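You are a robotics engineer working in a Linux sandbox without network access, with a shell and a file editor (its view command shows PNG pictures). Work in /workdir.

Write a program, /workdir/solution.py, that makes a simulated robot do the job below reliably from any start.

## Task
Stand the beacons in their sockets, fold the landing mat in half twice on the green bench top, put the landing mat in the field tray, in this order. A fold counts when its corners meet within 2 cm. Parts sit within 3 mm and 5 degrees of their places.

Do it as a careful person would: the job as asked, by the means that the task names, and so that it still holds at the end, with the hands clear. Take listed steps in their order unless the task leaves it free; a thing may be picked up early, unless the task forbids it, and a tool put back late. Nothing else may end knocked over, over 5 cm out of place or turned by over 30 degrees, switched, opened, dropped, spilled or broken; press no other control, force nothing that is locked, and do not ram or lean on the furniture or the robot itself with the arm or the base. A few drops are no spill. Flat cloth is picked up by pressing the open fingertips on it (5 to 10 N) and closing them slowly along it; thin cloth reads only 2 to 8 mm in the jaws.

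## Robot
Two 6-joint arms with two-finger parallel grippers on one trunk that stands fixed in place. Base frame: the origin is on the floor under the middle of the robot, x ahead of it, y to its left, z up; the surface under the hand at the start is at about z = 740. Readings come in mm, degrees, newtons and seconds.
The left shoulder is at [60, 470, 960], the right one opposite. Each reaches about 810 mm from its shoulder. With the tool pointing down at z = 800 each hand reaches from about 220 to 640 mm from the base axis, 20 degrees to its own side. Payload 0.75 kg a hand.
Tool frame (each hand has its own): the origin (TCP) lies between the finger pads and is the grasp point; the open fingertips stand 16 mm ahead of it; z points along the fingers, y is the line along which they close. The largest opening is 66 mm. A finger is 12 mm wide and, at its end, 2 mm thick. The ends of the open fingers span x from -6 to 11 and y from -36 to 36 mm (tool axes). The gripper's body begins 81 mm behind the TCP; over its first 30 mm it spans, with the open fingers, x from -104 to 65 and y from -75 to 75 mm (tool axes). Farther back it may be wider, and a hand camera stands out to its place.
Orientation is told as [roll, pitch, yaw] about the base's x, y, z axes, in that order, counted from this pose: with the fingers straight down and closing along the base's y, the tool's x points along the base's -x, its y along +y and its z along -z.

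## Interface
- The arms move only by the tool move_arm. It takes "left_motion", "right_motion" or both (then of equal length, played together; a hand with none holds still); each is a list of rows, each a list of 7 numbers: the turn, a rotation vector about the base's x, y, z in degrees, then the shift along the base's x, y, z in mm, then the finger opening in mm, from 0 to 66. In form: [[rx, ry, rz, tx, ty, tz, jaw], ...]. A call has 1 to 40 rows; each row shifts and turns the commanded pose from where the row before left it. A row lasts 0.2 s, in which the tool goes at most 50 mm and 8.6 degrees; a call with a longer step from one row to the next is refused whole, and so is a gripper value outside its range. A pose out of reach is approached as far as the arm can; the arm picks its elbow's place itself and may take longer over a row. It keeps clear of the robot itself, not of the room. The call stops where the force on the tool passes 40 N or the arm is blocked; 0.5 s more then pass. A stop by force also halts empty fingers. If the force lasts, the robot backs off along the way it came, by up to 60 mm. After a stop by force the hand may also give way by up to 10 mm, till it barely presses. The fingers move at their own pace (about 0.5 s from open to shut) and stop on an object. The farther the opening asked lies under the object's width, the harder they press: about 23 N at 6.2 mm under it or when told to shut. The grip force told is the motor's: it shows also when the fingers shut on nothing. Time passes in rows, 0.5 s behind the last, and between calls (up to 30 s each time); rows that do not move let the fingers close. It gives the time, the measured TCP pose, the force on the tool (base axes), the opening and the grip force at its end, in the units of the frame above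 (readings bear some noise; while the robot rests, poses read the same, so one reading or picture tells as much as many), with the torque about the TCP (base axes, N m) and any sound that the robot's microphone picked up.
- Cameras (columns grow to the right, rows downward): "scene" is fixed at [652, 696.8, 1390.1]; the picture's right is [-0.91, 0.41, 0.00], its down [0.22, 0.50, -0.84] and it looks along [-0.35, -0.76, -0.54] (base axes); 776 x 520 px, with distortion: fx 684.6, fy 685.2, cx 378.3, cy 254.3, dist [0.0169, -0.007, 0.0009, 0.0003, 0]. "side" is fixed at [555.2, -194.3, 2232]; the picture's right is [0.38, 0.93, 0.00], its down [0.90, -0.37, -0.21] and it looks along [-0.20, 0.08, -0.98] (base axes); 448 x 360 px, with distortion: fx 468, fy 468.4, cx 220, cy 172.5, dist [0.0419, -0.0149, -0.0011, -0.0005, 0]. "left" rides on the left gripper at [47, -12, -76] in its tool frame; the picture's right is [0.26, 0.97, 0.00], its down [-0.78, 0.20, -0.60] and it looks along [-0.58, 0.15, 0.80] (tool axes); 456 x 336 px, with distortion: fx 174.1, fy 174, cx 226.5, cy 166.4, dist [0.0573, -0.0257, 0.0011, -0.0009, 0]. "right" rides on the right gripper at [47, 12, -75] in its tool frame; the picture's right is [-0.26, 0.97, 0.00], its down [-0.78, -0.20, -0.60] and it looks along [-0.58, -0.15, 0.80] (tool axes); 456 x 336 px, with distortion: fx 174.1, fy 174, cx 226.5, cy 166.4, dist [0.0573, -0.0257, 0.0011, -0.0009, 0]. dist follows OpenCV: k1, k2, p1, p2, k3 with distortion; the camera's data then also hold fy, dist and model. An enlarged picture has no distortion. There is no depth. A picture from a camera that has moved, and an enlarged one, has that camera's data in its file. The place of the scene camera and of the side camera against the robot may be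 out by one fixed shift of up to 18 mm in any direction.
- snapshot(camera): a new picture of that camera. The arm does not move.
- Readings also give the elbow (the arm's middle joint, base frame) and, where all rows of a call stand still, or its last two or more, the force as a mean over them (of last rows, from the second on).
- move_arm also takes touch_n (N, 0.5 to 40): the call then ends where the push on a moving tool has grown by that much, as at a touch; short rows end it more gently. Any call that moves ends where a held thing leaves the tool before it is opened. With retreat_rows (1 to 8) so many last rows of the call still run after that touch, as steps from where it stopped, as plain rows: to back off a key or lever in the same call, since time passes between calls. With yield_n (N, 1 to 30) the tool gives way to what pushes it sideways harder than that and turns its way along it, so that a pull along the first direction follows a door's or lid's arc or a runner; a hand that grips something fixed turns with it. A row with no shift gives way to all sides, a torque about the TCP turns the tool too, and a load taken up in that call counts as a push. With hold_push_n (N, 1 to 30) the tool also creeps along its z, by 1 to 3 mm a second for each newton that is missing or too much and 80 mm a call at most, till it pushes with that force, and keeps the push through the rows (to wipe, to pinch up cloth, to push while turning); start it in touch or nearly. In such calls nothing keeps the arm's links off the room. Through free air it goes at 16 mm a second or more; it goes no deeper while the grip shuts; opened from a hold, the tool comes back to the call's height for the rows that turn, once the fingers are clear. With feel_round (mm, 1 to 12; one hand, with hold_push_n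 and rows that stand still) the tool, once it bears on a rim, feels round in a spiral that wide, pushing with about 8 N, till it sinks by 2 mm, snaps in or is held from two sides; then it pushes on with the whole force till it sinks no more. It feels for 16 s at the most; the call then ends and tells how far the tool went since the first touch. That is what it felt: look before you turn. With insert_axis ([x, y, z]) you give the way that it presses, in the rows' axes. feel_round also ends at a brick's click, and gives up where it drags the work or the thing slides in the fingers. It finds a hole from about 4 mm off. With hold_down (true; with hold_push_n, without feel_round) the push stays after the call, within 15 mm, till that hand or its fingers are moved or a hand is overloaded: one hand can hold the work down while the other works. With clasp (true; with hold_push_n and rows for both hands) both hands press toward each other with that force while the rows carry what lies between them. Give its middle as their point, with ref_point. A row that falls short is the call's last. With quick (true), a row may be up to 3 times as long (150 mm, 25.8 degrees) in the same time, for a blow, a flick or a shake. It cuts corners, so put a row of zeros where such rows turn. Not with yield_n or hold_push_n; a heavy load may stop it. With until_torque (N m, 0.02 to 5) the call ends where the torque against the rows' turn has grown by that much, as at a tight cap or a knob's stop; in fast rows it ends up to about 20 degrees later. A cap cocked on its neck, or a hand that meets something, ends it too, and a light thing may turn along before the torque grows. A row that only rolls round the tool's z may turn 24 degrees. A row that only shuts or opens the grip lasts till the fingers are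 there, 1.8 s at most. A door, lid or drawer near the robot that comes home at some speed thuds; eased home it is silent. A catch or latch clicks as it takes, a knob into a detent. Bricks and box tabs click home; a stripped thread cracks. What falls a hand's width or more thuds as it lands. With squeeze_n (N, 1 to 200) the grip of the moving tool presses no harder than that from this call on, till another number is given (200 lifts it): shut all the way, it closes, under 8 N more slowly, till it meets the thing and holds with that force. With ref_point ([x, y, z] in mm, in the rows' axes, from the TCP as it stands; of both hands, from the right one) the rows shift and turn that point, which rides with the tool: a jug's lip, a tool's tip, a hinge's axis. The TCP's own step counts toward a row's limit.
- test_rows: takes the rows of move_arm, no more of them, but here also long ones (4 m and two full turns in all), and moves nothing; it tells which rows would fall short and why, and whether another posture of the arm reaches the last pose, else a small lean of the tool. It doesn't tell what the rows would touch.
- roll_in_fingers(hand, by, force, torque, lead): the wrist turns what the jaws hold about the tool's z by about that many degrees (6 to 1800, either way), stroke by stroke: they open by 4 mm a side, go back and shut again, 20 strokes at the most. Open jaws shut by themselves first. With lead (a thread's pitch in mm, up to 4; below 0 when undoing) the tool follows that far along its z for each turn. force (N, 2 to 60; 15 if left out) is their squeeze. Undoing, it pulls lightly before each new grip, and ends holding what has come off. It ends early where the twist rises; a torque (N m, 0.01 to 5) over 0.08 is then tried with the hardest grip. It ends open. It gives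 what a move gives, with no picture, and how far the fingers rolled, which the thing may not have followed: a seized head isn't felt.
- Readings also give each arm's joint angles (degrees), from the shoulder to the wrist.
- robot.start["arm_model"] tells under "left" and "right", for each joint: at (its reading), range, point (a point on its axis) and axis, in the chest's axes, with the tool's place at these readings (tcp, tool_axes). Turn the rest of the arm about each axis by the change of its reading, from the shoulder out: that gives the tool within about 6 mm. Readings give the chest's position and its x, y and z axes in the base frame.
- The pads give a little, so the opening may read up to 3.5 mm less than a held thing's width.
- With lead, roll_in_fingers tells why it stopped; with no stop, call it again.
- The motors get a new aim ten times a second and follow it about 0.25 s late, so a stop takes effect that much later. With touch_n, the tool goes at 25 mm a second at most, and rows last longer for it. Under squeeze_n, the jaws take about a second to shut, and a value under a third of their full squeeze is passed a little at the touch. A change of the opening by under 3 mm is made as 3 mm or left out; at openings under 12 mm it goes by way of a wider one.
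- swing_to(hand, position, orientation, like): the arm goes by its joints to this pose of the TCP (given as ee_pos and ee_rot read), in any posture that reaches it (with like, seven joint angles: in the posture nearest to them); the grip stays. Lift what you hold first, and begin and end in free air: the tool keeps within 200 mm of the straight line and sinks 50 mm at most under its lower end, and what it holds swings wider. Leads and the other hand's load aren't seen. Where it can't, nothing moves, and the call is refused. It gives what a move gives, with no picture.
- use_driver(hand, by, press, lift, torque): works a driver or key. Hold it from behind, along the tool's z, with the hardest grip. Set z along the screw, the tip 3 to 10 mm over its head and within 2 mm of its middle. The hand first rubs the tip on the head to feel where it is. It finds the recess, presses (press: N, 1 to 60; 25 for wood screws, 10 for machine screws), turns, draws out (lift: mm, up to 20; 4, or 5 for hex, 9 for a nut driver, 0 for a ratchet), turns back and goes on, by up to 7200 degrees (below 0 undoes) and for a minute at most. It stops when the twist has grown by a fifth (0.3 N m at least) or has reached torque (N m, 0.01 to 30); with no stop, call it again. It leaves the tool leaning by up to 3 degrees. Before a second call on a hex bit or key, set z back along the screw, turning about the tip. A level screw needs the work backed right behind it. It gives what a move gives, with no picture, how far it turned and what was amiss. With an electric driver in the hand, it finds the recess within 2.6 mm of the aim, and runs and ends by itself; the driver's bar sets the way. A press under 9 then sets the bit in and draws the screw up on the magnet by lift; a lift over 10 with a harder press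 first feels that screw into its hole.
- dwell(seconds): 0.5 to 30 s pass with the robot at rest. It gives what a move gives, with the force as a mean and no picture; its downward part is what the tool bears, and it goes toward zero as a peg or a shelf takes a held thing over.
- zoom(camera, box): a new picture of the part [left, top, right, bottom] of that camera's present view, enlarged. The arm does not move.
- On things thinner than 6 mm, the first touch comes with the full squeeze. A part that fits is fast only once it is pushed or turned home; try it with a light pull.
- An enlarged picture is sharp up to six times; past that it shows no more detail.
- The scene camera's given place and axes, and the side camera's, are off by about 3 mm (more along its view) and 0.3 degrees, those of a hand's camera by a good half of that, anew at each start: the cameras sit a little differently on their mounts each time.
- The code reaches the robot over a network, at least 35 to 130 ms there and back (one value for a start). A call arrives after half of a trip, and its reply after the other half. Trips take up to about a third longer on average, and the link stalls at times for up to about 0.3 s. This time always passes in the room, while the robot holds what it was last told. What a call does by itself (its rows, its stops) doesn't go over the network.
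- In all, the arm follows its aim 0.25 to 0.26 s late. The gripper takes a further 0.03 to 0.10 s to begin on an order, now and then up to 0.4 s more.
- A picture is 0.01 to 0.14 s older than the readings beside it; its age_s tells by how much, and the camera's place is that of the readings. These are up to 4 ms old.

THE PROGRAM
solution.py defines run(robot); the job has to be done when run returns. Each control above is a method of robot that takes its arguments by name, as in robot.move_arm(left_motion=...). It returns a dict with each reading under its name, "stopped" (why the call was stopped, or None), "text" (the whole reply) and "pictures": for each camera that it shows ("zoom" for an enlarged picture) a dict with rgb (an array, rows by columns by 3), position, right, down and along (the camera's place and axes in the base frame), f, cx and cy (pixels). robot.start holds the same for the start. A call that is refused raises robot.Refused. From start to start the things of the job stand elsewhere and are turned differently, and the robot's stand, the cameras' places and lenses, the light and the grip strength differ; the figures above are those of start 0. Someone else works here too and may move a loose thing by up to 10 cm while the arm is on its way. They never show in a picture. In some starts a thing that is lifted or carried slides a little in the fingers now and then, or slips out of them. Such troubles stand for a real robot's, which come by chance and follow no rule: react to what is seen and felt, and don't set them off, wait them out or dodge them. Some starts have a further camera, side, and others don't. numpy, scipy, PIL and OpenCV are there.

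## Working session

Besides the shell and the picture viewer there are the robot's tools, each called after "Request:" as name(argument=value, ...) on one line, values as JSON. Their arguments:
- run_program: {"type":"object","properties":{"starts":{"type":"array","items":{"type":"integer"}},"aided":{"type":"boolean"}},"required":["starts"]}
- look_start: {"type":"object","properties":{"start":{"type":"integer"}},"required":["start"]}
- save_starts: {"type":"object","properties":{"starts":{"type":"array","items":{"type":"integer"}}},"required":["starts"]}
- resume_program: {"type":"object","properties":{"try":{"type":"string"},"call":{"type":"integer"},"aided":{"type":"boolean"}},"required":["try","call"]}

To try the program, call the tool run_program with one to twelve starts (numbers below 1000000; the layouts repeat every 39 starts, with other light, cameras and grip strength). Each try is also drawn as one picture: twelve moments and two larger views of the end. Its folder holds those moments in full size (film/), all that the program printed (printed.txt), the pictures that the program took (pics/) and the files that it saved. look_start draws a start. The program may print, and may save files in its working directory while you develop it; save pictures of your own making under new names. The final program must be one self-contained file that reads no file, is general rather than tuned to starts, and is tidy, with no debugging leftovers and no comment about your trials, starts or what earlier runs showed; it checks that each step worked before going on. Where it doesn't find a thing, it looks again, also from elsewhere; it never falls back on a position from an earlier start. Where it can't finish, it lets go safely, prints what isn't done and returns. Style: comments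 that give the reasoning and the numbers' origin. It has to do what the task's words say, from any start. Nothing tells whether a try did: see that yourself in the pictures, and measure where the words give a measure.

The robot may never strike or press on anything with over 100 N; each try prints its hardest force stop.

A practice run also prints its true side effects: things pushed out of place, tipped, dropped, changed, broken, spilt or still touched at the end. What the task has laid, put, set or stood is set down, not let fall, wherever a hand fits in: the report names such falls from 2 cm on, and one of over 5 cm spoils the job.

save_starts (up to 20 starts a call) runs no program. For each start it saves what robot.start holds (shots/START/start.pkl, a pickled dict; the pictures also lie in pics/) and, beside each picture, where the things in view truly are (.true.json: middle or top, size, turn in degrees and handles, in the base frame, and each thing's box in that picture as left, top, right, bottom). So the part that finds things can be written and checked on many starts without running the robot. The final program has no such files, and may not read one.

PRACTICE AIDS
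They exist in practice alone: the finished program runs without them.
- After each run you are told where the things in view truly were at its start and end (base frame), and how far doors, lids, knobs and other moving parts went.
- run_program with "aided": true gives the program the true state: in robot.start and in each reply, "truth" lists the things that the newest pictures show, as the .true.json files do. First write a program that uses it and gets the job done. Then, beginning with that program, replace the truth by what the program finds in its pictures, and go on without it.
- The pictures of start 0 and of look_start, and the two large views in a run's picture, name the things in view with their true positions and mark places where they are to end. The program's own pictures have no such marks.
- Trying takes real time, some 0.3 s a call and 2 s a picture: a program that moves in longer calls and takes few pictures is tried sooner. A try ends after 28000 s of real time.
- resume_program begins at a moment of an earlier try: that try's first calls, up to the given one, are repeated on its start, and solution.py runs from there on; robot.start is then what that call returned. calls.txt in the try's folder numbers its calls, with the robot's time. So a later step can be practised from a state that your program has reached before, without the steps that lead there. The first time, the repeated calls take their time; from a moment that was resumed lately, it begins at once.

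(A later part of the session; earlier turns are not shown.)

```bash
cd /workdir && ls src dev runs | head -120 && wc -l src/*.py && cat dev/e25.py && cat src/60_fold.py
```

```text
dev:
after.py
base0.py
c0.py
c1.py
cam.py
camerr.py
col.py
dec.py
e1.py
e10.py
e11.py
e12.py
e13.py
e14.py
e15.py
e16.py
e17.py
e18.py
e19.py
e2.py
e20.py
e21.py
e22.py
e23.py
e24.py
e25.py
e3.py
e4.py
e5.py
e6.py
e7.py
e8.py
e9.py
f2.py
g1.py
h.py
ir.py
kin.py
kv.py
last.sh
lib.py
m.py
mock.py
mont.py
old_55_iron.py
old_60.py
old_60_027.py
old_60_028.py
old_60_029.py
old_60_030.py
old_60_035.py
old_60_036.py
old_60_midlift.py
p1.py
pio.py
reg.py
search.py
study.py
summ.py
t_b.py
t_kit.py
t_ly.py
t_ly2.py
t_mat.py
t_tray.py
tidy0.py
vis0.py
wb.py

runs:
004_start0
005_start0
006_start0
007_start0
008_start0
008_start6
009_start0
010_start0
010_start1
010_start12
010_start6
011_start0
011_start1
011_start12
011_start6
012_start0
013_start11
013_start14
013_start18
013_start19
013_start20
013_start34
013_start4
013_start5
014_start0
014_start11
014_start12
014_start13
014_start14
014_start18
014_start19
014_start2
014_start20
014_start34
014_start4
014_start5
015_start0
015_start1
015_start12
015_start15
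015_start24
015_start27
015_start3
015_start6
015_start7
015_start9
016_start1
016_start10
016_start11
   79 src/05_dev.py
  156 src/10_geometry.py
  252 src/20_vision.py
  196 src/22_kit.py
   64 src/25_mat.py
  181 src/30_rig.py
   86 src/35_room.py
  257 src/40_beacons.py
  162 src/50_pinch.py
  255 src/60_fold.py
 1688 total
STARTS = [1, 17, 3, 6, 7, 20, 11, 14, 16, 19, 24, 33]
def run(robot):
    try: job(robot)
    except Trouble as t: say('GAVE UP', t); print('GAVE UP', t)
def job(robot):
    n = STARTS.index(which(robot)); DEV['quiet'] = True
    DEV['f1'] = ('rev', 'mid')[n % 2]; DEV['lift'] = (28, 48)[n // 2 % 2]; DEV['midjaws'] = 60.0; DEV['depth'] = 26; most = (30, 36, 24)[n // 4]
    say('VAR', DEV['f1'], DEV['lift'], most)
    rig = Rig(robot); room = Room(rig); room.survey(); set_frame(room, room.look_at_mat())
    Beacons(rig, room).run(); say('BEACONS done', rig.readings['clock'])
    f = Folding(rig, room)
    f.fold_once()
    strip = f.look((200, -300), (560, 200)); t = own(); dev_state(rig, 'F1', (260, -250), (490, 150))
    say('FOLD1 err', rnd(t[0] - t[3]), rnd(t[1] - t[2]), 'open', opened())
    f.fold_again(strip)
    def look(tag, low=(200, -260), high=(560, 160)):
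        packet = f.look(low, high); c = own()[:, :2].mean(0) + [50, -50]; dev_state(rig, tag, c - 105, c + 105); report(tag + '='); return packet
    packet = look('F2')
    if spread(own()) > 80: raise Trouble('fold 2')
    f.stow(packet); c = room.tray.middle; look('IN', c - 140, c + 140)
    a, b = np.array([-1.0, 0.0]), np.array([0.0, 1.0])
    for k in range(3):
        t = own()[:, :2]
        if spread(own()) <= 13: break
        u, v = (a, b) if np.ptp(t @ a) > np.ptp(t @ b) else (b, a)
        tip = (np.max(t @ u) - 2) * u + (np.clip(np.min(t @ v), t[np.argmax(t @ u)] @ v - 16, t[np.argmax(t @ u)] @ v - 4)) * v
        f.squeeze(tip, -u, float(np.clip(np.ptp(t @ u) + 6, 20, most)), 744.0, ['right'])
        rig.go({'right': rig.pose('right').shifted([0, 0, 50])}); dev_state(rig, 'Q%d' % k, hands=['right']); report('Q%d=' % k)
    look('END', c - 140, c + 140)


# ---------------------------------------------------------------- steps 2 and 3: the mat

OPEN_EDGE = 300.0      # x of the strip's open edge: a hand that leans there clears the robot's stand
MIDLINE = -50.0        # y of the strip's middle: both hands can reach it


def on_outline(mat, point, outward):
    """Where the line from a point leaves the mat."""
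    d = mat.outline - point
    return point + np.max(d[np.abs(d @ left_of(outward)) < 3] @ outward) * outward


class Folding:
    """Spreads the mat, folds it twice and takes it to the tray. The mat lies rumpled, with a
    corner turned over, so it is first hung up by its near edge and laid down flat."""

    def __init__(self, rig, room):
        self.rig, self.room = rig, room
        self.pincher = Pincher(rig, room)

    def look(self, *region):
        self.rig.park()
        mat = self.room.look_at_mat(*region)
        if mat.outline is None:
            raise Trouble("the mat was not found")
        return mat

    def move(self, poses, **options):
        """Carry the mat through a list of poses of both hands."""
        self.rig.follow({side: [pose[side] for pose in poses] for side in poses[0]}, **options)
        self.check(poses[0])

    def check(self, sides):
        if any(self.rig.opening(side) < CLOTH for side in sides):
            raise Trouble("the mat slipped out of the fingers")

    # ---- spreading

    @staticmethod
    def near_holds(mat):
        corners = sorted(sorted(mat.corners(), key=lambda c: c.tip[0])[:2], key=lambda c: -c.tip[1])
        return {side: Hold(c.tip, way(heading_of(c.inward) - 45 * OUTWARD[side]),
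                           way(heading_of(c.inward) + 45 * OUTWARD[side]), jaws={'left': 54.0, 'right': PINCH_JAWS}[side]).within_reach(side)
                for side, c in zip(SIDES, corners)}

    def draw_clear(self, mat, holds, lack):
        """Draw the mat away from the robot's stand by a fingertip on its far side; pushing it
        would crease it."""
        rig = self.rig
        far = sorted(sorted(mat.corners(), key=lambda c: c.tip[0])[2:], key=lambda c: -c.tip[1])
        point = far[0].tip + 85 * unit(far[1].tip - far[0].tip) + 26 * unit(holds["left"].tip - far[0].tip)
        pull = unit(sum(max(lack[side], 0) * unit(point - holds[side].tip) for side in SIDES))
        pull = at_height(pull * (max(lack.values()) + 22) / pull[0], 0)
        point = at_height(point, BENCH + 1)
        pose = tips_at(point, reaching("left", point + pull, tool_axes(heading_of(point - SHOULDER["left"]))).R)
        rig.go({"left": pose.shifted(100 * UP)}, step=48.0, jaws={"left": 14})
        rig.hand_view("left", self.room.marks)
        for height in (45, 16):
            rig.go({"left": pose.shifted(height * UP)})
        rig.hold_still(["left"], 10, hold_push_n=4, insert_axis=DOWN)
        rig.go({"left": rig.pose("left").shifted(pull)}, step=10.0, hold_push_n=4, insert_axis=DOWN)
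        rig.rise(["left"], 80, 30.0)
        say('PREDRAG', rnd(list(lack.values())), rnd(point), rnd(pull))  #DEV

    def take_near_edge(self):
        for _ in range(4):
            mat = self.look()
            holds = self.near_holds(mat)
            lack = {side: 9 - stand_clearance(hold.pose()) for side, hold in holds.items()}
            if max(lack.values()) < 0:
                return self.pincher.take(holds)
            self.draw_clear(mat, holds, lack)
        raise Trouble("the mat lies too close to the robot")

    @staticmethod
    def abreast(span, x, height):
        """Both hands side by side, `span` apart, as they hold the mat's full width."""
        return {side: reaching(side, np.array([x, MIDLINE + out * span / 2, BENCH + height]), tool_axes(-90 * out))
                for side, out in OUTWARD.items()}

    def carry(self, span, points, step):
        self.move([self.abreast(span, *point) for point in points], step=step)

    def spread(self, span):
        """Hang the mat up, far out, and draw it toward the robot so that it lands edge first."""
        rig = self.rig
        self.move([{side: rig.pose(side).shifted([30, 0, 130]) for side in SIDES}], step=30.0)
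        self.move([self.abreast(span - 20, 420, 300), self.abreast(span - 10, 490, 375), self.abreast(span, 590, 365)], step=30.0)
        rig.hold_still(SIDES, 5)
        self.carry(span, ((487, 285), (390, 220), (290, 130)), 25.0)

    # ---- folding

    def let_go(self, jaws):
        self.rig.set_jaws(dict.fromkeys(SIDES, jaws))
        self.rig.rise(SIDES, 90, 20.0)

    def fold_once(self):
        rig = self.rig
        holds = self.take_near_edge()
        span = MAT - sum(hold.inset for hold in holds.values()) - 3
        self.spread(span)
        dev_state(rig, 'LAID')  #DEV
        if DEV['f1'] == 'mid':
            return self.fold_by_middle(span)
        self.carry(span, ((255, 250), (OPEN_EDGE - 68, 365)), 20.0)
        rig.hold_still(SIDES, 6)
        dev_state(rig, 'HANG1')  #DEV
        self.carry(span, ((OPEN_EDGE + 35, 285), (OPEN_EDGE + 132, 220), (OPEN_EDGE + 210, 150)), 25.0)
        dev_state(rig, 'HALF', (230, -270), (420, 170))  #DEV
        targets = {side: np.array([OPEN_EDGE, MIDLINE + out * (MAT / 2 - 5)]) for side, out in OUTWARD.items()}
        tabs = {side: hold.inset for side, hold in holds.items()}
        half = (MAT - holds["left"].bite) / 2

        def over(back, height):
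            edge = targets["left"] - targets["right"]
            along, extra = unit(edge), max(0.0, norm(edge) - sum(tabs.values()) - span - 3) / 2
            return {side: reaching(side, at_height(targets[side] - out * (tabs[side] + extra) * along - back * left_of(along), BENCH + height),
                                   tool_axes(heading_of(-out * along))) for side, out in OUTWARD.items()}

        def arc(angle):
            forward, height = (half - 14) * way(angle)
            return half - forward, height

        for points, radius in (((arc(100), arc(80)), 80), ((arc(50),), 45), (((36, 58),), 22)):
            self.move([over(*point) for point in points], step=22.0)
            for side, out in OUTWARD.items():
                tip = corner_near(rig.hand_view(side)[0], targets[side], np.array([-1.0, out]), radius)
                targets[side] = targets[side] if tip is None else tip
                say('AIM', side, tip is not None, rnd(targets[side]), 'nearest true', rnd(min(own()[:, :2] - targets[side], key=norm)))  #DEV
        self.move([over(10, 30)], step=18.0)
        self.move([over(4, 13)])
        rig.settle(over(4, 8), within=2.5, degrees=2, tries=2)
        dev_state(rig, 'BEFORE', hands=['right'])  #DEV
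        self.let_go(12)

    def fold_by_middle(self, span):
        rig = self.rig
        self.carry(span, ((270, 60), (268, 14)), 20.0)
        rig.settle(self.abreast(span, 268, 8), within=3, degrees=2, tries=2)
        dev_state(rig, 'BEFORE')  #DEV
        self.let_go(12)
        mat = self.look((200, -320), (680, 220))
        dev_state(rig, 'FLAT', (240, -250), (620, 150))  #DEV
        corners = sorted((c.tip for c in mat.corners()), key=lambda p: -p[1])
        holds = {}
        for side, ends in zip(SIDES, (corners[:2], corners[2:])):
            near, far = sorted(ends, key=lambda p: p[0])
            lengthwise = unit(far - near)
            inward = -OUTWARD[side] * left_of(lengthwise)
            holds[side] = Hold(on_outline(mat, (near + far) / 2, -inward) + 13 * inward, inward, lengthwise, 0.0, jaws=54.0, on_edge=False).within_reach(side)
        self.pincher.take(holds)
        say('  mids', rnd((own()[0] + own()[3]) / 2), rnd((own()[1] + own()[2]) / 2))  #DEV
        span = norm((rig.tips("left") - rig.tips("right"))[:2]) + 2
        x = (rig.tips("left")[0] + rig.tips("right")[0]) / 2
        self.carry(span, ((x, 80), (x - 30, 165), (OPEN_EDGE - 60, 165)), 20.0)
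        rig.hold_still(SIDES, 4)
        dev_state(rig, 'HANG1')  #DEV
        self.carry(span, ((OPEN_EDGE + 10, 112), (OPEN_EDGE + 65, 72), (OPEN_EDGE + 118, 30)), 20.0)
        rig.settle(self.abreast(span, OPEN_EDGE + 135, 10), within=4, degrees=3, tries=2)
        dev_state(rig, 'LAID1')  #DEV
        self.let_go(20)

    def middle_holds(self, strip, lift):
        """The strip is only 155 mm wide. The right hand stands near its crease; the left leans in
        from the robot's side, as far as it takes to clear the right."""
        corners = sorted((c.tip for c in strip.corners()), key=lambda p: p[1])
        (open_r, crease_r), (open_l, crease_l) = (sorted(two, key=lambda p: p[0]) for two in (corners[:2], corners[2:]))
        lengthwise = unit(crease_l + open_l - crease_r - open_r)
        across = -left_of(lengthwise)
        near, far = (open_l + open_r) / 2 + DEV['depth'] * across, on_outline(strip, (crease_l + crease_r) / 2, across) - 15 * across

        def holds(left, right):
            return {"left": Hold(near, across, lengthwise, 0.0, left, DEV['midjaws'], on_edge=False),
                    "right": Hold(far, across, lengthwise, 0.0, right, 54.0, on_edge=False)}

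        def margin(holds):
            left, right = (hold.pose() for hold in holds.values())
            return min(gap_between(left, right) - 14, gap_between(left, right.shifted(lift * UP)) - 14, stand_clearance(left),
                       reach_to_spare("left", left), reach_to_spare("right", right), 14)

        holds = max((holds(left, right) for right in range(0, -21, -4) for left in range(16, 43, 2)), key=margin)
        say('F2 holds', rnd([h.edge for h in holds.values()]), [h.lean for h in holds.values()], 'margin', rnd(margin(holds)), 'gap', rnd(gap_between(holds["left"].pose(), holds["right"].pose(lift))), 'spare', rnd([reach_to_spare(s, holds[s].pose()) for s in SIDES]), 'stand', rnd(stand_clearance(holds['left'].pose())), 'true mid', rnd((own()[0] + own()[1]) / 2), rnd((own()[2] + own()[3]) / 2))  #DEV
        return holds

    def fold_again(self, strip):
        rig = self.rig
        holds = self.middle_holds(strip, DEV['lift'])
        rig.go({"left": holds["left"].pose(130).shifted([0, 200, 0]), "right": holds["right"].pose(130)}, step=48.0)
        self.pincher.take({"right": holds["right"]})
        rig.rise(["right"], DEV['lift'], 12.0)
        dev_state(rig, 'RIDGE', holds['left'].edge - [40, 190], holds['left'].edge + [150, 190])  #DEV
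        self.pincher.take({"left": holds["left"]})
        dev_state(rig, 'BOTH')  #DEV
        span, (x, y) = norm((rig.tips("left") - rig.tips("right"))[:2]) + 3, rig.tips("left")[:2]

        def both(y, height):
            return {side: reaching(side, np.array([x + (side == "right") * span, y, BENCH + height]), tool_axes(0, holds[side].lean), True)
                    for side in SIDES}

        self.move([both(y, 70)], step=20.0)
        self.move([both(y, 165), both(60, 165)], step=25.0)
        rig.settle(both(60, 165), within=4, degrees=3, tries=2)
        dev_state(rig, 'HANG2', (x - 60, 0), (x + 160, 120))  #DEV
        for y, height in ((5, 120), (-50, 80), (-105, 34)):
            self.move([both(y, height)], step=20.0)
        rig.settle(both(-120, 12), within=4, degrees=3, tries=2)
        dev_state(rig, 'LAID2')  #DEV
        self.let_go(20)

    def squeeze(self, tip, inward, jaws, floor=BENCH, sides=SIDES):
        """With the outer finger on a corner that stands out, shut the fingers."""
        rig = self.rig
        options = [(side, Hold(tip + jaws / 2 * inward, sense * left_of(inward), inward, 0.0, jaws=jaws, tilt=0.0, floor=floor, on_edge=False).within_reach(side))
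                   for side in sides for sense in (1, -1) if sense * left_of(inward) @ unit(tip - SHOULDER[side][:2]) > -0.3]
        side, hold = min(options, key=lambda o: abs(o[1].lean) + 20 * max(0, 18 - reach_to_spare(o[0], o[1].pose())))
        self.pincher.press(self.pincher.come_down({side: hold}))
        brief(rig, 'DOWN %s %s %.0f off %s tilt %.1f T %.2f' % (side, rnd(inward, 2), jaws, rnd(rig.tips(side)[:2] - hold.edge), np.degrees(np.arcsin(rig.pose(side).R[:, 2] @ at_height(inward, 0))), np.array(rig.readings[side + "_torque"]) @ hold.axis), side)  #DEV
        rig.play({side: [(np.zeros(3), np.zeros(3), jaw) for jaw in (*np.arange(jaws - 4, 13, -4), 0, 0)]},
                 hold_push_n=PUSH, insert_axis=DOWN)
        brief(rig, 'SHUT %.1f' % rig.opening(side), side)  #DEV
        rig.rise([side], floor - BENCH + 9, 10.0)
        rig.set_jaws({side: 14})
        rig.rise([side], 70, 20.0)
        self.room.forget_mat()

    # ---- into the tray

    def stow(self, packet):
        """Taken by its last crease, the packet trails with its layers in place."""
        rig, room = self.rig, self.room
        corners = sorted((c.tip for c in packet.corners()), key=lambda p: p[1])
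        near, far = sorted(corners[:2], key=lambda p: p[0])
        along = way(np.clip(heading_of(far - near), -25, 25))
        inward = left_of(along)
        depth = (np.mean(corners[2:], 0) - (near + far) / 2) @ inward
        room.look_at_tray()
        self.pincher.take({"right": Hold((near + far) / 2, along, inward, 0.0, jaws=34.0, tilt=0.0, outside=6.0).within_reach("right")}, level=False)
        tray, start = room.tray, rig.tips("right")[:2] - room.tray.middle
        start = np.array([start @ tray.ahead, start @ left_of(tray.ahead)])
        end = np.array([12.0, -(depth / 2 + 12)])

        def at(left, height):
            ahead = np.interp(left, (end[1], start[1]), (end[0], start[0]))
            return {"right": tips_at(at_height(tray.middle + ahead * tray.ahead + left * left_of(tray.ahead), BENCH + height),
                                     tool_axes(heading_of(tray.ahead)))}

        dev_state(rig, 'SPINE'); report('S0=')  #DEV
        rig.rise(["right"], 22)
        self.move([at(min(235, start[1] - 10), 26), at(150, 54), at(0, 54), at(end[1] + 15, 36)], step=15.0)
        rig.settle(at(end[1], 16), within=3, degrees=2)
        rig.set_jaws({"right": 20})
        rig.rise(["right"], 90, 20.0)
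```

```bash
cd /workdir && cat src/50_pinch.py && cat src/05_dev.py && cat dev/mock.py
```

```text
# ---------------------------------------------------------------- taking hold of cloth

PINCH_JAWS = 46.0      # narrower pinches only push the cloth together; wider ones crease more of it
OUTSIDE = 4.0          # the outer finger stands on the bench, this far off the edge
INSET = 13.0           # from a corner along its edge: the whole 12 mm finger stays on the cloth
CLOTH = 0.3            # held cloth reads 0.6 mm or more, empty jaws read 0
PUSH = 8.0             # the task's 5 to 10 N
INNER_BEARS = 0.17     # N m: the push on a fingertip 23 mm off the middle gives 0.2 and more


class Hold(NamedTuple):
    """A pinch across an edge of the cloth, `inset` from a corner's tip (0: no corner is near).
    The hand looks along the edge, and comes down with its outer finger lower by `tilt`."""
    tip: np.ndarray
    along: np.ndarray
    inward: np.ndarray
    inset: float = INSET
    lean: float = 0.0
    jaws: float = PINCH_JAWS
    tilt: float = 3.5
    floor: float = BENCH
    on_edge: bool = True
    outside: float = OUTSIDE

    @property
    def edge(self):
        return self.tip + self.inset * self.along

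    @property
    def bite(self):
        """The length of cloth that the pinch takes up."""
        return self.jaws - self.outside

    @property
    def axis(self):
        """Turning about this lowers the inner finger."""
        return at_height(left_of(self.inward), 0)

    def pose(self, height=0.0, more_tilt=0.0):
        middle = self.edge + self.on_edge * (self.jaws / 2 - self.outside) * self.inward
        R = turn(-(self.tilt + more_tilt) * self.axis) @ tool_axes(heading_of(self.along), self.lean)
        return tips_at(at_height(middle, self.floor + height), R)

    def within_reach(self, side):
        """The same pinch with the least lean that lets the arm get there."""
        return min((self._replace(lean=lean) for lean in range(-40, 46, 5)),
                   key=lambda hold: abs(hold.lean) + 20 * max(0, 18 - reach_to_spare(side, hold.pose())))


def corner_near(view, guess, outward, radius):
    """The point of the mat's outline near `guess` that lies farthest `outward`; None if the
    picture doesn't show one with bench round it."""
    plan = Plan([view], guess - 150, guess + 150)
    outline = Mat(plan).outline
    if outline is None or not (norm(outline - guess) < radius).any():
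        return None
    near = outline[norm(outline - guess) < radius]
    tip = near[(near @ outward).argmax()].astype(float)
    save_plan('corner', plan, [outline], [guess, tip]); say('  corner d%d' % DEV['n'], rnd(tip), 'was', rnd(guess))  #DEV
    seen = plan.at(morph(plan.known, cv2.MORPH_ERODE, 3), [tip])[0] > 0.5
    return tip if seen and norm(tip - guess) < radius - 3 else None


def edge_near(view, hold):
    """The hold, shifted so that its outer finger just misses the outermost layer."""
    plan = Plan([view], hold.edge - 110, hold.edge + 110)
    outline = Mat(plan).outline
    if outline is None or not hold.on_edge:
        return hold
    save_plan('edge', plan, [outline], [hold.edge])  #DEV
    across, along = (outline - hold.edge) @ hold.inward, (outline - hold.edge) @ hold.along
    near = (np.abs(along) < 9) & (np.abs(across) < 25) & (plan.at(morph(plan.known, cv2.MORPH_ERODE, 3), outline) > 0.5)
    if near.sum() < 8:
        return hold
    say('  edge d%d off %.1f' % (DEV['n'], np.percentile(across[near], 20)))  #DEV
    return hold._replace(tip=hold.tip + np.percentile(across[near], 20) * hold.inward)


class Pincher:
    """Pinches edges of the mat with one hand or with both at once."""

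    def __init__(self, rig, room):
        self.rig, self.room = rig, room

    def pinch(self, holds, level=True):
        rig = self.rig
        holds = self.come_down(holds)
        self.level(holds) if level else self.press(holds, 3.0)
        if DEV.get('down'): brief(rig, 'DOWN', list(holds)[-1])  #DEV
        rig.play({side: [(np.zeros(3), np.zeros(3), jaw) for jaw in (*(hold.jaws - np.arange(4, 25, 4)), 0, 0)]
                  for side, hold in holds.items()}, hold_push_n=PUSH if level else 3.0, insert_axis=DOWN)
        if DEV.get('down'): brief(rig, 'SHUT %.1f' % rig.opening(list(holds)[-1]), list(holds)[-1])  #DEV
        self.room.forget_mat()
        return holds

    def take(self, holds, level=True):
        """Pinch and ease off the bench. Returns the holds, with the insets as they came out."""
        rig, taken = self.rig, {}
        for attempt in range(3):
            wanted = self.pinch({side: hold for side, hold in holds.items() if side not in taken}, level or attempt > 0)
            insets = {side: (rig.tips(side)[:2] - hold.tip) @ hold.along for side, hold in wanted.items()}
            weak = [side for side in wanted if rig.readings[side + "_finger_force"] < 12]
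            if weak:      # the gripper stopped at the first touch
                rig.play({side: [(np.zeros(3), np.zeros(3), jaw) for jaw in (3.5, 0.0)] for side in weak})
            rig.rise(wanted, 20, 12.0)
            say('PINCH', [(s, rig.opening(s), rig.readings[s + '_finger_force'], rnd(insets[s]), rnd(rig.tips(s))) for s in wanted])  #DEV
            taken.update({side: hold._replace(inset=insets[side]) for side, hold in wanted.items()
                          if rig.opening(side) > CLOTH})
            if len(taken) == len(holds):
                return taken
            holds = {**holds, **wanted}
        raise Trouble("the mat could not be pinched")

    def come_down(self, holds):
        """Close in on the edges by the hands' own pictures. The hands only sink and untilt, since
        the joints' friction shifts a hand whenever it reverses."""
        rig, room = self.rig, self.room
        rig.rise(holds, 70)
        rig.go({side: hold.pose(80, 2) for side, hold in holds.items()}, step=48.0,
               jaws={side: hold.jaws for side, hold in holds.items()}, squeeze_n=20)
        for side, hold in holds.items():
            view = rig.hand_view(side, room.marks)[0]
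            tip = corner_near(view, hold.tip, -np.sign(hold.inset) * hold.along - hold.inward, 60) if hold.inset else None
            holds[side] = edge_near(view, hold) if tip is None else hold._replace(tip=tip)
        rig.go({side: hold.pose(45, 2) for side, hold in holds.items()})
        holds = {side: edge_near(rig.hand_view(side, room.marks)[0], hold) for side, hold in holds.items()}
        for height, tilt in ((28, 1.5), (20, 1.0), (15, 0.5), (12, 0.0)):
            rig.go({side: hold.pose(height, tilt) for side, hold in holds.items()})
        return holds

    def press(self, sides, push=PUSH):
        """The soft arm needs some 25 mm of creep to cross the gap and build up the push."""
        rig = self.rig
        for _ in range(3):
            if not rig.hold_still(sides, 13, hold_push_n=push, hold_down=True, insert_axis=DOWN):
                break

    def level(self, holds):
        """A pinch needs both fingertips down, which takes the closing line level within a degree;
        the readings don't tell it that well. So each hand lands on its outer finger and rolls
        until the torque shows that the inner one bears."""
        rig = self.rig
        self.press(holds)
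        rolls, rolled = dict.fromkeys(holds, 0.7), dict.fromkeys(holds, 0)
        for _ in range(18):
            rig.play({side: [(rolls[side] * hold.axis, np.zeros(3), hold.jaws)] + [(np.zeros(3), np.zeros(3), hold.jaws)] * 2
                      for side, hold in holds.items()}, hold_push_n=PUSH, hold_down=True, insert_axis=DOWN)
            for side, hold in holds.items():
                bears = np.array(rig.readings[side + "_torque"]) @ hold.axis < -INNER_BEARS
                DEV.setdefault('T' + side, []).append((rnd(np.degrees(np.arcsin(rig.pose(side).R[:, 2] @ at_height(hold.inward, 0))), 1), rnd(100 * np.array(rig.readings[side + "_torque"]) @ hold.axis)))  #DEV
                if rolls[side] < 0:
                    rolls[side] = 0.7
                elif rolls[side] and bears:      # at the very first step it may have borne all along
                    rolls[side] = 0.0 if rolled[side] else -3.5
                rolled[side] += 1
            if not any(rolls.values()):
                break
        for side in holds:      # the touch also tells the hand's true height
            say('  LEVEL', side, 'z', rnd(rig.tips(side)[2] - BENCH, 1), 'off', rnd((rig.tips(side)[:2] - holds[side].edge) @ holds[side].inward - holds[side].on_edge * (holds[side].jaws / 2 - holds[side].outside), 1), DEV.pop('T' + side))  #DEV
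            rig.error[side] = rig.error[side].shifted((holds[side].floor - rig.tips(side)[2]) * UP)
import pickle, os, time, re
DEV = dict(calls=0, n=0, truth=None, quiet=False)
def rnd(v, k=0):
    import numpy as np
    v = np.round(np.asarray(v, float), k)
    return (v.astype(int) if k == 0 else v).tolist()
def say(*a):
    with open('log.txt', 'a') as f: print(*a, file=f)
def log_move(rig, rows, options):
    r = rig.readings; out = []
    for h in rows:
        P = rig.pose(h); e = Rotation.from_matrix(P.R @ FINGERS_DOWN).as_euler('xyz', degrees=True)
        out.append(('%s %s %s F%s o%.1f g%.0f' % (h[0], rnd(P.p, 1), rnd(e, 1), rnd(r[h + '_force']), r[h + '_opening'], r[h + '_finger_force'])).replace(', ', ','))
    DEV['calls'] += 1
    n = len(next(iter(rows.values())))
    if r['clock'] - DEV.get('clock', 0) < 0.2 * n + 0.3 or 'short' in r['text'] or 'left the' in r['text']: say('  TEXT', n, 'rows:', ' / '.join(l for l in r['text'].splitlines() if not re.match(r'(left_|right_|chest|clock)', l))[:400])
    DEV['clock'] = r['clock']
    say(' %d t=%.0f' % (DEV['calls'], r['clock']), ' | '.join(out), ' '.join(k for k in options if k != 'insert_axis'), (r['stopped'] or '')[:110], r.get('sound') or '')
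def log_truth(reply):
    DEV['calls'] += 1
    t = reply.get('truth')
    if t:
        t = t['things'] if isinstance(t, dict) else t
        DEV['truth'] = t
        for m in t:
            if m['name'] == 'landing mat' and m['own_corners'] != DEV.get('mat'):
                DEV['mat'] = m['own_corners']; say('  TRUE mat', rnd(m['own_corners']), 'top', m['top_z'], 'open', m['lies_open'])
def log_fit(rig, side, view, marks, fit):
    say(('  fit d%d %s %s %s sd%s %d/%d' % (DEV['n'] + 1, side, rnd(fit.turn, 1), rnd(fit.shift), rnd(fit.spread[:3], 1) + rnd(fit.spread[3:]), fit.met.sum(), fit.in_sight.sum())).replace(', ', ','))
    im = view.rgb.copy(); uv = marks_in_picture(view, marks)[1]
    for (u, v), ok in zip(uv[fit.in_sight], fit.met[fit.in_sight]): cv2.circle(im, (int(round(u)), int(round(v))), 1, (0, 0, 255) if ok else (255, 0, 255), -1)
    save('fit_' + side, im)
def save(name, im):
    DEV['n'] += 1
    cv2.imwrite('d%03d_%s.png' % (DEV['n'], name), np.clip(im, 0, 255).astype(np.uint8)[..., ::-1])
def save_plan(name, plan, lines=(), dots=()):
    im = np.clip(plan.rgb, 0, 255).astype(np.uint8)
    for l in lines: cv2.polylines(im, [np.round(np.asarray(l) - plan.low).astype(np.int32)], False, (0, 255, 255), 1)
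    for d in dots: cv2.circle(im, tuple(int(x) for x in np.round(np.asarray(d)[:2] - plan.low)), 3, (255, 0, 255), -1)
    save(name, im.transpose(1, 0, 2)[::-1, ::-1])
def log_dome(view, foot, uv, offset):
    if norm(foot - view.eye) > 400: return
    say('  dome d%d' % (DEV['n'] + 1), rnd(foot, 1), 'n', len(offset), 'rms %.2f' % np.sqrt(np.mean(offset**2)))
    if DEV['quiet']: return
    im = cv2.resize(view.rgb, None, fx=2, fy=2, interpolation=cv2.INTER_CUBIC)
    cv2.polylines(im, [np.round(silhouette(view, foot + BEACON) * 2 + 0.5).astype(np.int32)], True, (0, 255, 255), 1)
    for u, v in uv: cv2.circle(im, (int(round(2 * u + .5)), int(round(2 * v + .5))), 1, (0, 0, 255), -1)
    save('dome', im)
def own():
    """True corners in the program's frame."""
    t = np.array(DEV['mat'], float); (y0, d0), (y1, d1) = DEV['frame']
    t[:, :2] += d0 + np.outer((t[:, 1] - y0) / (y1 - y0), d1 - d0); t[:, 2] -= 740
    return t
def set_frame(room, mat):
    ty = min((-445, -495, -545), key=lambda y: abs(y - room.tray.origin[1])); c0 = np.array(DEV['mat'][0][:2])
    seen = min((c.tip for c in mat.corners()), key=lambda p: np.linalg.norm(p - c0)); d0 = room.tray.origin - [273, ty]
    DEV['frame'] = (ty, d0), (c0[1], (seen - c0 + d0) / 2 if np.linalg.norm(seen - c0 - d0) < 14 else d0); say('frame', rnd(d0), rnd(seen - c0))
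def keep(tag, rig, views, **extra):
    DEV['k'] = DEV.get('k', 0) + 1
    d = dict(views=[{k: v for k, v in w.__dict__.items() if k not in ('smooth', 'masks', 'levels')} for w in views], own=own() if 'frame' in DEV and 'mat' in DEV else None,
             tips={s: rig.tips(s) for s in SIDES}, R={s: rig.pose(s).R for s in SIDES}, **extra)
    pickle.dump(d, open('k%02d_%s.pkl' % (DEV['k'], tag), 'wb'))
def spread(t): return max(np.linalg.norm(p - q) for p in t for q in t)
def opened(): return [m for m in DEV['truth'] if m['name'] == 'landing mat'][0]['lies_open']
def dev_state(rig, tag, low=None, high=None, hands=()):
    views = [rig.fixed_view(n, box(low, high)) for n in rig.fixed] if low is not None else []
    views += [rig.hand_view(s)[0] for s in hands]
    if not views: views = [rig.fixed_view(next(iter(rig.fixed)))]
    keep(tag, rig, views); t = own()
    say(tag, rnd(t), 'tips', rnd([rig.tips(s) - [0, 0, 740] for s in SIDES]), 'far %d' % norm(t[2] - t[3]), 'open', opened())
def report(tag):
    t = own(); say(tag, rnd(t - [*t[:, :2].mean(0), 0]), 'at', rnd(t[:, :2].mean(0)), 'spread', rnd(spread(t)), 'flat', rnd(spread(t[:, :2])), 'open', opened())
LAY = {0: [235, 317], 1: [301, 219], 2: [263, 219], 3: [249, 216], 4: [242, 228], 5: [283, 242], 6: [208, 274], 7: [300, 297], 8: [257, 231], 9: [269, 239], 10: [345, 335], 11: [281, 293], 12: [201, 255], 13: [211, 231], 14: [307, 235], 15: [272, 247], 16: [251, 296], 17: [324, 262], 18: [315, 384], 19: [282, 221], 20: [311, 267], 21: [257, 369], 22: [222, 349], 23: [212, 223], 24: [341, 282], 25: [266, 253], 26: [334, 302], 27: [250, 227], 28: [202, 240], 29: [334, 375], 30: [252, 274], 31: [259, 214], 32: [218, 221], 33: [268, 329], 34: [344, 340], 35: [261, 271], 36: [222, 293], 37: [350, 337], 38: [238, 198]}
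def which(robot):
    t = robot.start['truth']; t = t['things'] if isinstance(t, dict) else t
    c = np.array([m for m in t if m['name'] == 'landing mat'][0]['own_corners'])[0, :2]
    return min(LAY, key=lambda k: norm(c - LAY[k]))
def brief(rig, tag, side):
    rig.hand_view(side); t = own(); say('  ' + tag, rnd(t - [*rig.tips(side)[:2], 0]), 'tips', rnd(rig.tips(side) - [0, 0, 740]), 'spread', rnd(spread(t)))
"""Dry run of the cloth code on an ideal robot with drawn pictures: catches typos only."""
import sys, os, pickle, numpy as np
os.makedirs('/tmp/mock', exist_ok=True); os.chdir('/tmp/mock'); os.system('rm -f *')
exec(open('/workdir/solution.py').read())
st = pickle.load(open('/workdir/shots/1/start.pkl', 'rb'))
SH = dict(flat=[(301, 219), (331, -110), (660, -80), (630, 250)], strip=[(298, 246), (298, -100), (478, -100), (478, 246)], packet=[(298, 90), (298, -90), (478, -90), (478, 90)])
class Fake:
    class Refused(Exception): pass
    def __init__(s):
        s.start = dict(st); s.r = {k: v for k, v in st.items() if k != 'pictures'}; s.shape = 'flat'; s.start['truth'] = s.truth(); s.tq = 0
        s.cam = {}
        for h in SIDES:
            p, R = s.pose(h); c = st['pictures'][h]
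            s.cam[h] = R.T @ (np.array(c['position']) - p), np.array([c[k] for k in ('right', 'down', 'along')]) @ R
    def truth(s): return [dict(name='landing mat', own_corners=[[*p, 740] for p in (SH[s.shape] if s.shape != 'packet' else [(435, 10), (405, 0), (415, -10), (420, 5)])], top_z=750, lies_open=.5)]
    def pose(s, h): return np.array(s.r[h + '_ee_pos'], float), Rotation.from_euler('xyz', s.r[h + '_ee_rot'], degrees=True).as_matrix() @ FINGERS_DOWN
    def move_arm(s, left_motion=None, right_motion=None, **o):
        assert left_motion is None or right_motion is None or len(left_motion) == len(right_motion)
        for h, rows in zip(SIDES, (left_motion, right_motion)):
            if rows is None: continue
            assert 1 <= len(rows) <= 40; p, R = s.pose(h)
            for r in rows:
                assert norm(r[:3]) <= 8.6 and norm(r[3:6]) <= 50 and 0 <= r[6] <= 66, r
                p = p + r[3:6]; R = turn(r[:3]) @ R
            if 'hold_push_n' in o: p[2] = 740 - 16 * R[2, 2]
            w = np.array(rows[0][:3]); s.r[h + '_torque'] = list(-0.4 * unit(w) * (R[:, 2] @ np.cross(unit(w), UP) < 0))
            s.r[h + '_ee_pos'] = list(p); s.r[h + '_ee_rot'] = list(Rotation.from_matrix(R @ FINGERS_DOWN).as_euler('xyz', degrees=True))
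            s.r[h + '_opening'] = max(rows[-1][6], 1.7); s.r[h + '_finger_force'] = 16; n = len(rows)
        s.r['clock'] += 0.2 * n + 0.5
        if left_motion and right_motion and s.r['left_opening'] < 2:
            if s.shape == 'flat' and s.r['left_ee_pos'][2] > 1000: s.shape = 'strip'
            if s.shape == 'strip' and norm(s.pose("left")[0] - s.pose("right")[0]) < 160 and s.r["left_ee_pos"][2] > 840 and s.r['right_opening'] < 2: s.shape = 'packet'
        if s.shape == 'drag' and s.r['left_opening'] > 5: s.shape = 'packet'
        return dict(s.r, stopped=None, text='')
    def dwell(s, seconds): return dict(s.r, stopped=None, text='')
    def draw(s, c):
        v = View(c); w, h = v.size; u, t = np.meshgrid(np.arange(w * 1.), np.arange(h * 1.)); P = v.on_plane(np.c_[u.ravel(), t.ravel()])[:, :2]
        q = np.array(SH[s.shape], float); d = np.min([(P - a) @ left_of(unit(b - a)) for a, b in zip(q, np.roll(q, -1, 0))], 0)
        im = np.where((d > 8)[:, None], [230, 105, 50], np.where((d > 0)[:, None], [60, 60, 62], [90, 125, 108]))
        return dict(c, rgb=im.reshape(h, w, 3).astype(np.uint8))
    def snapshot(s, camera):
        c = dict(st['pictures'][camera])
        if camera in SIDES:
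            p, R = s.pose(camera); c['position'] = p + R @ s.cam[camera][0]; c['right'], c['down'], c['along'] = s.cam[camera][1] @ R.T
        return dict(pictures={camera: s.draw(c)}, truth=s.truth())
    def zoom(s, camera, box):
        c = dict(st['pictures'][camera]); k = c['rgb'].shape[1] / (box[2] - box[0]); c.update(f=c['f'] * k, fy=c['f'] * k, cx=(c['cx'] - box[0]) * k, cy=(c['cy'] - box[1]) * k, dist=[0] * 5)
        return dict(pictures={'zoom': s.draw(c)}, truth=s.truth())
def survey(self): self.rig.park(); self.rig.fixed_view(self.main); self.tray = Tray(np.array([273., -445]), way(0))
Room.survey = survey; Room.look_at_tray = lambda self: None; Beacons.run = lambda self: None; Beacons.check = lambda self: None
if 'STARTS' in globals():
    for n in map(int, sys.argv[1:] or [0]):
        which = lambda robot: STARTS[n]; run(Fake())
else: run(Fake())
```

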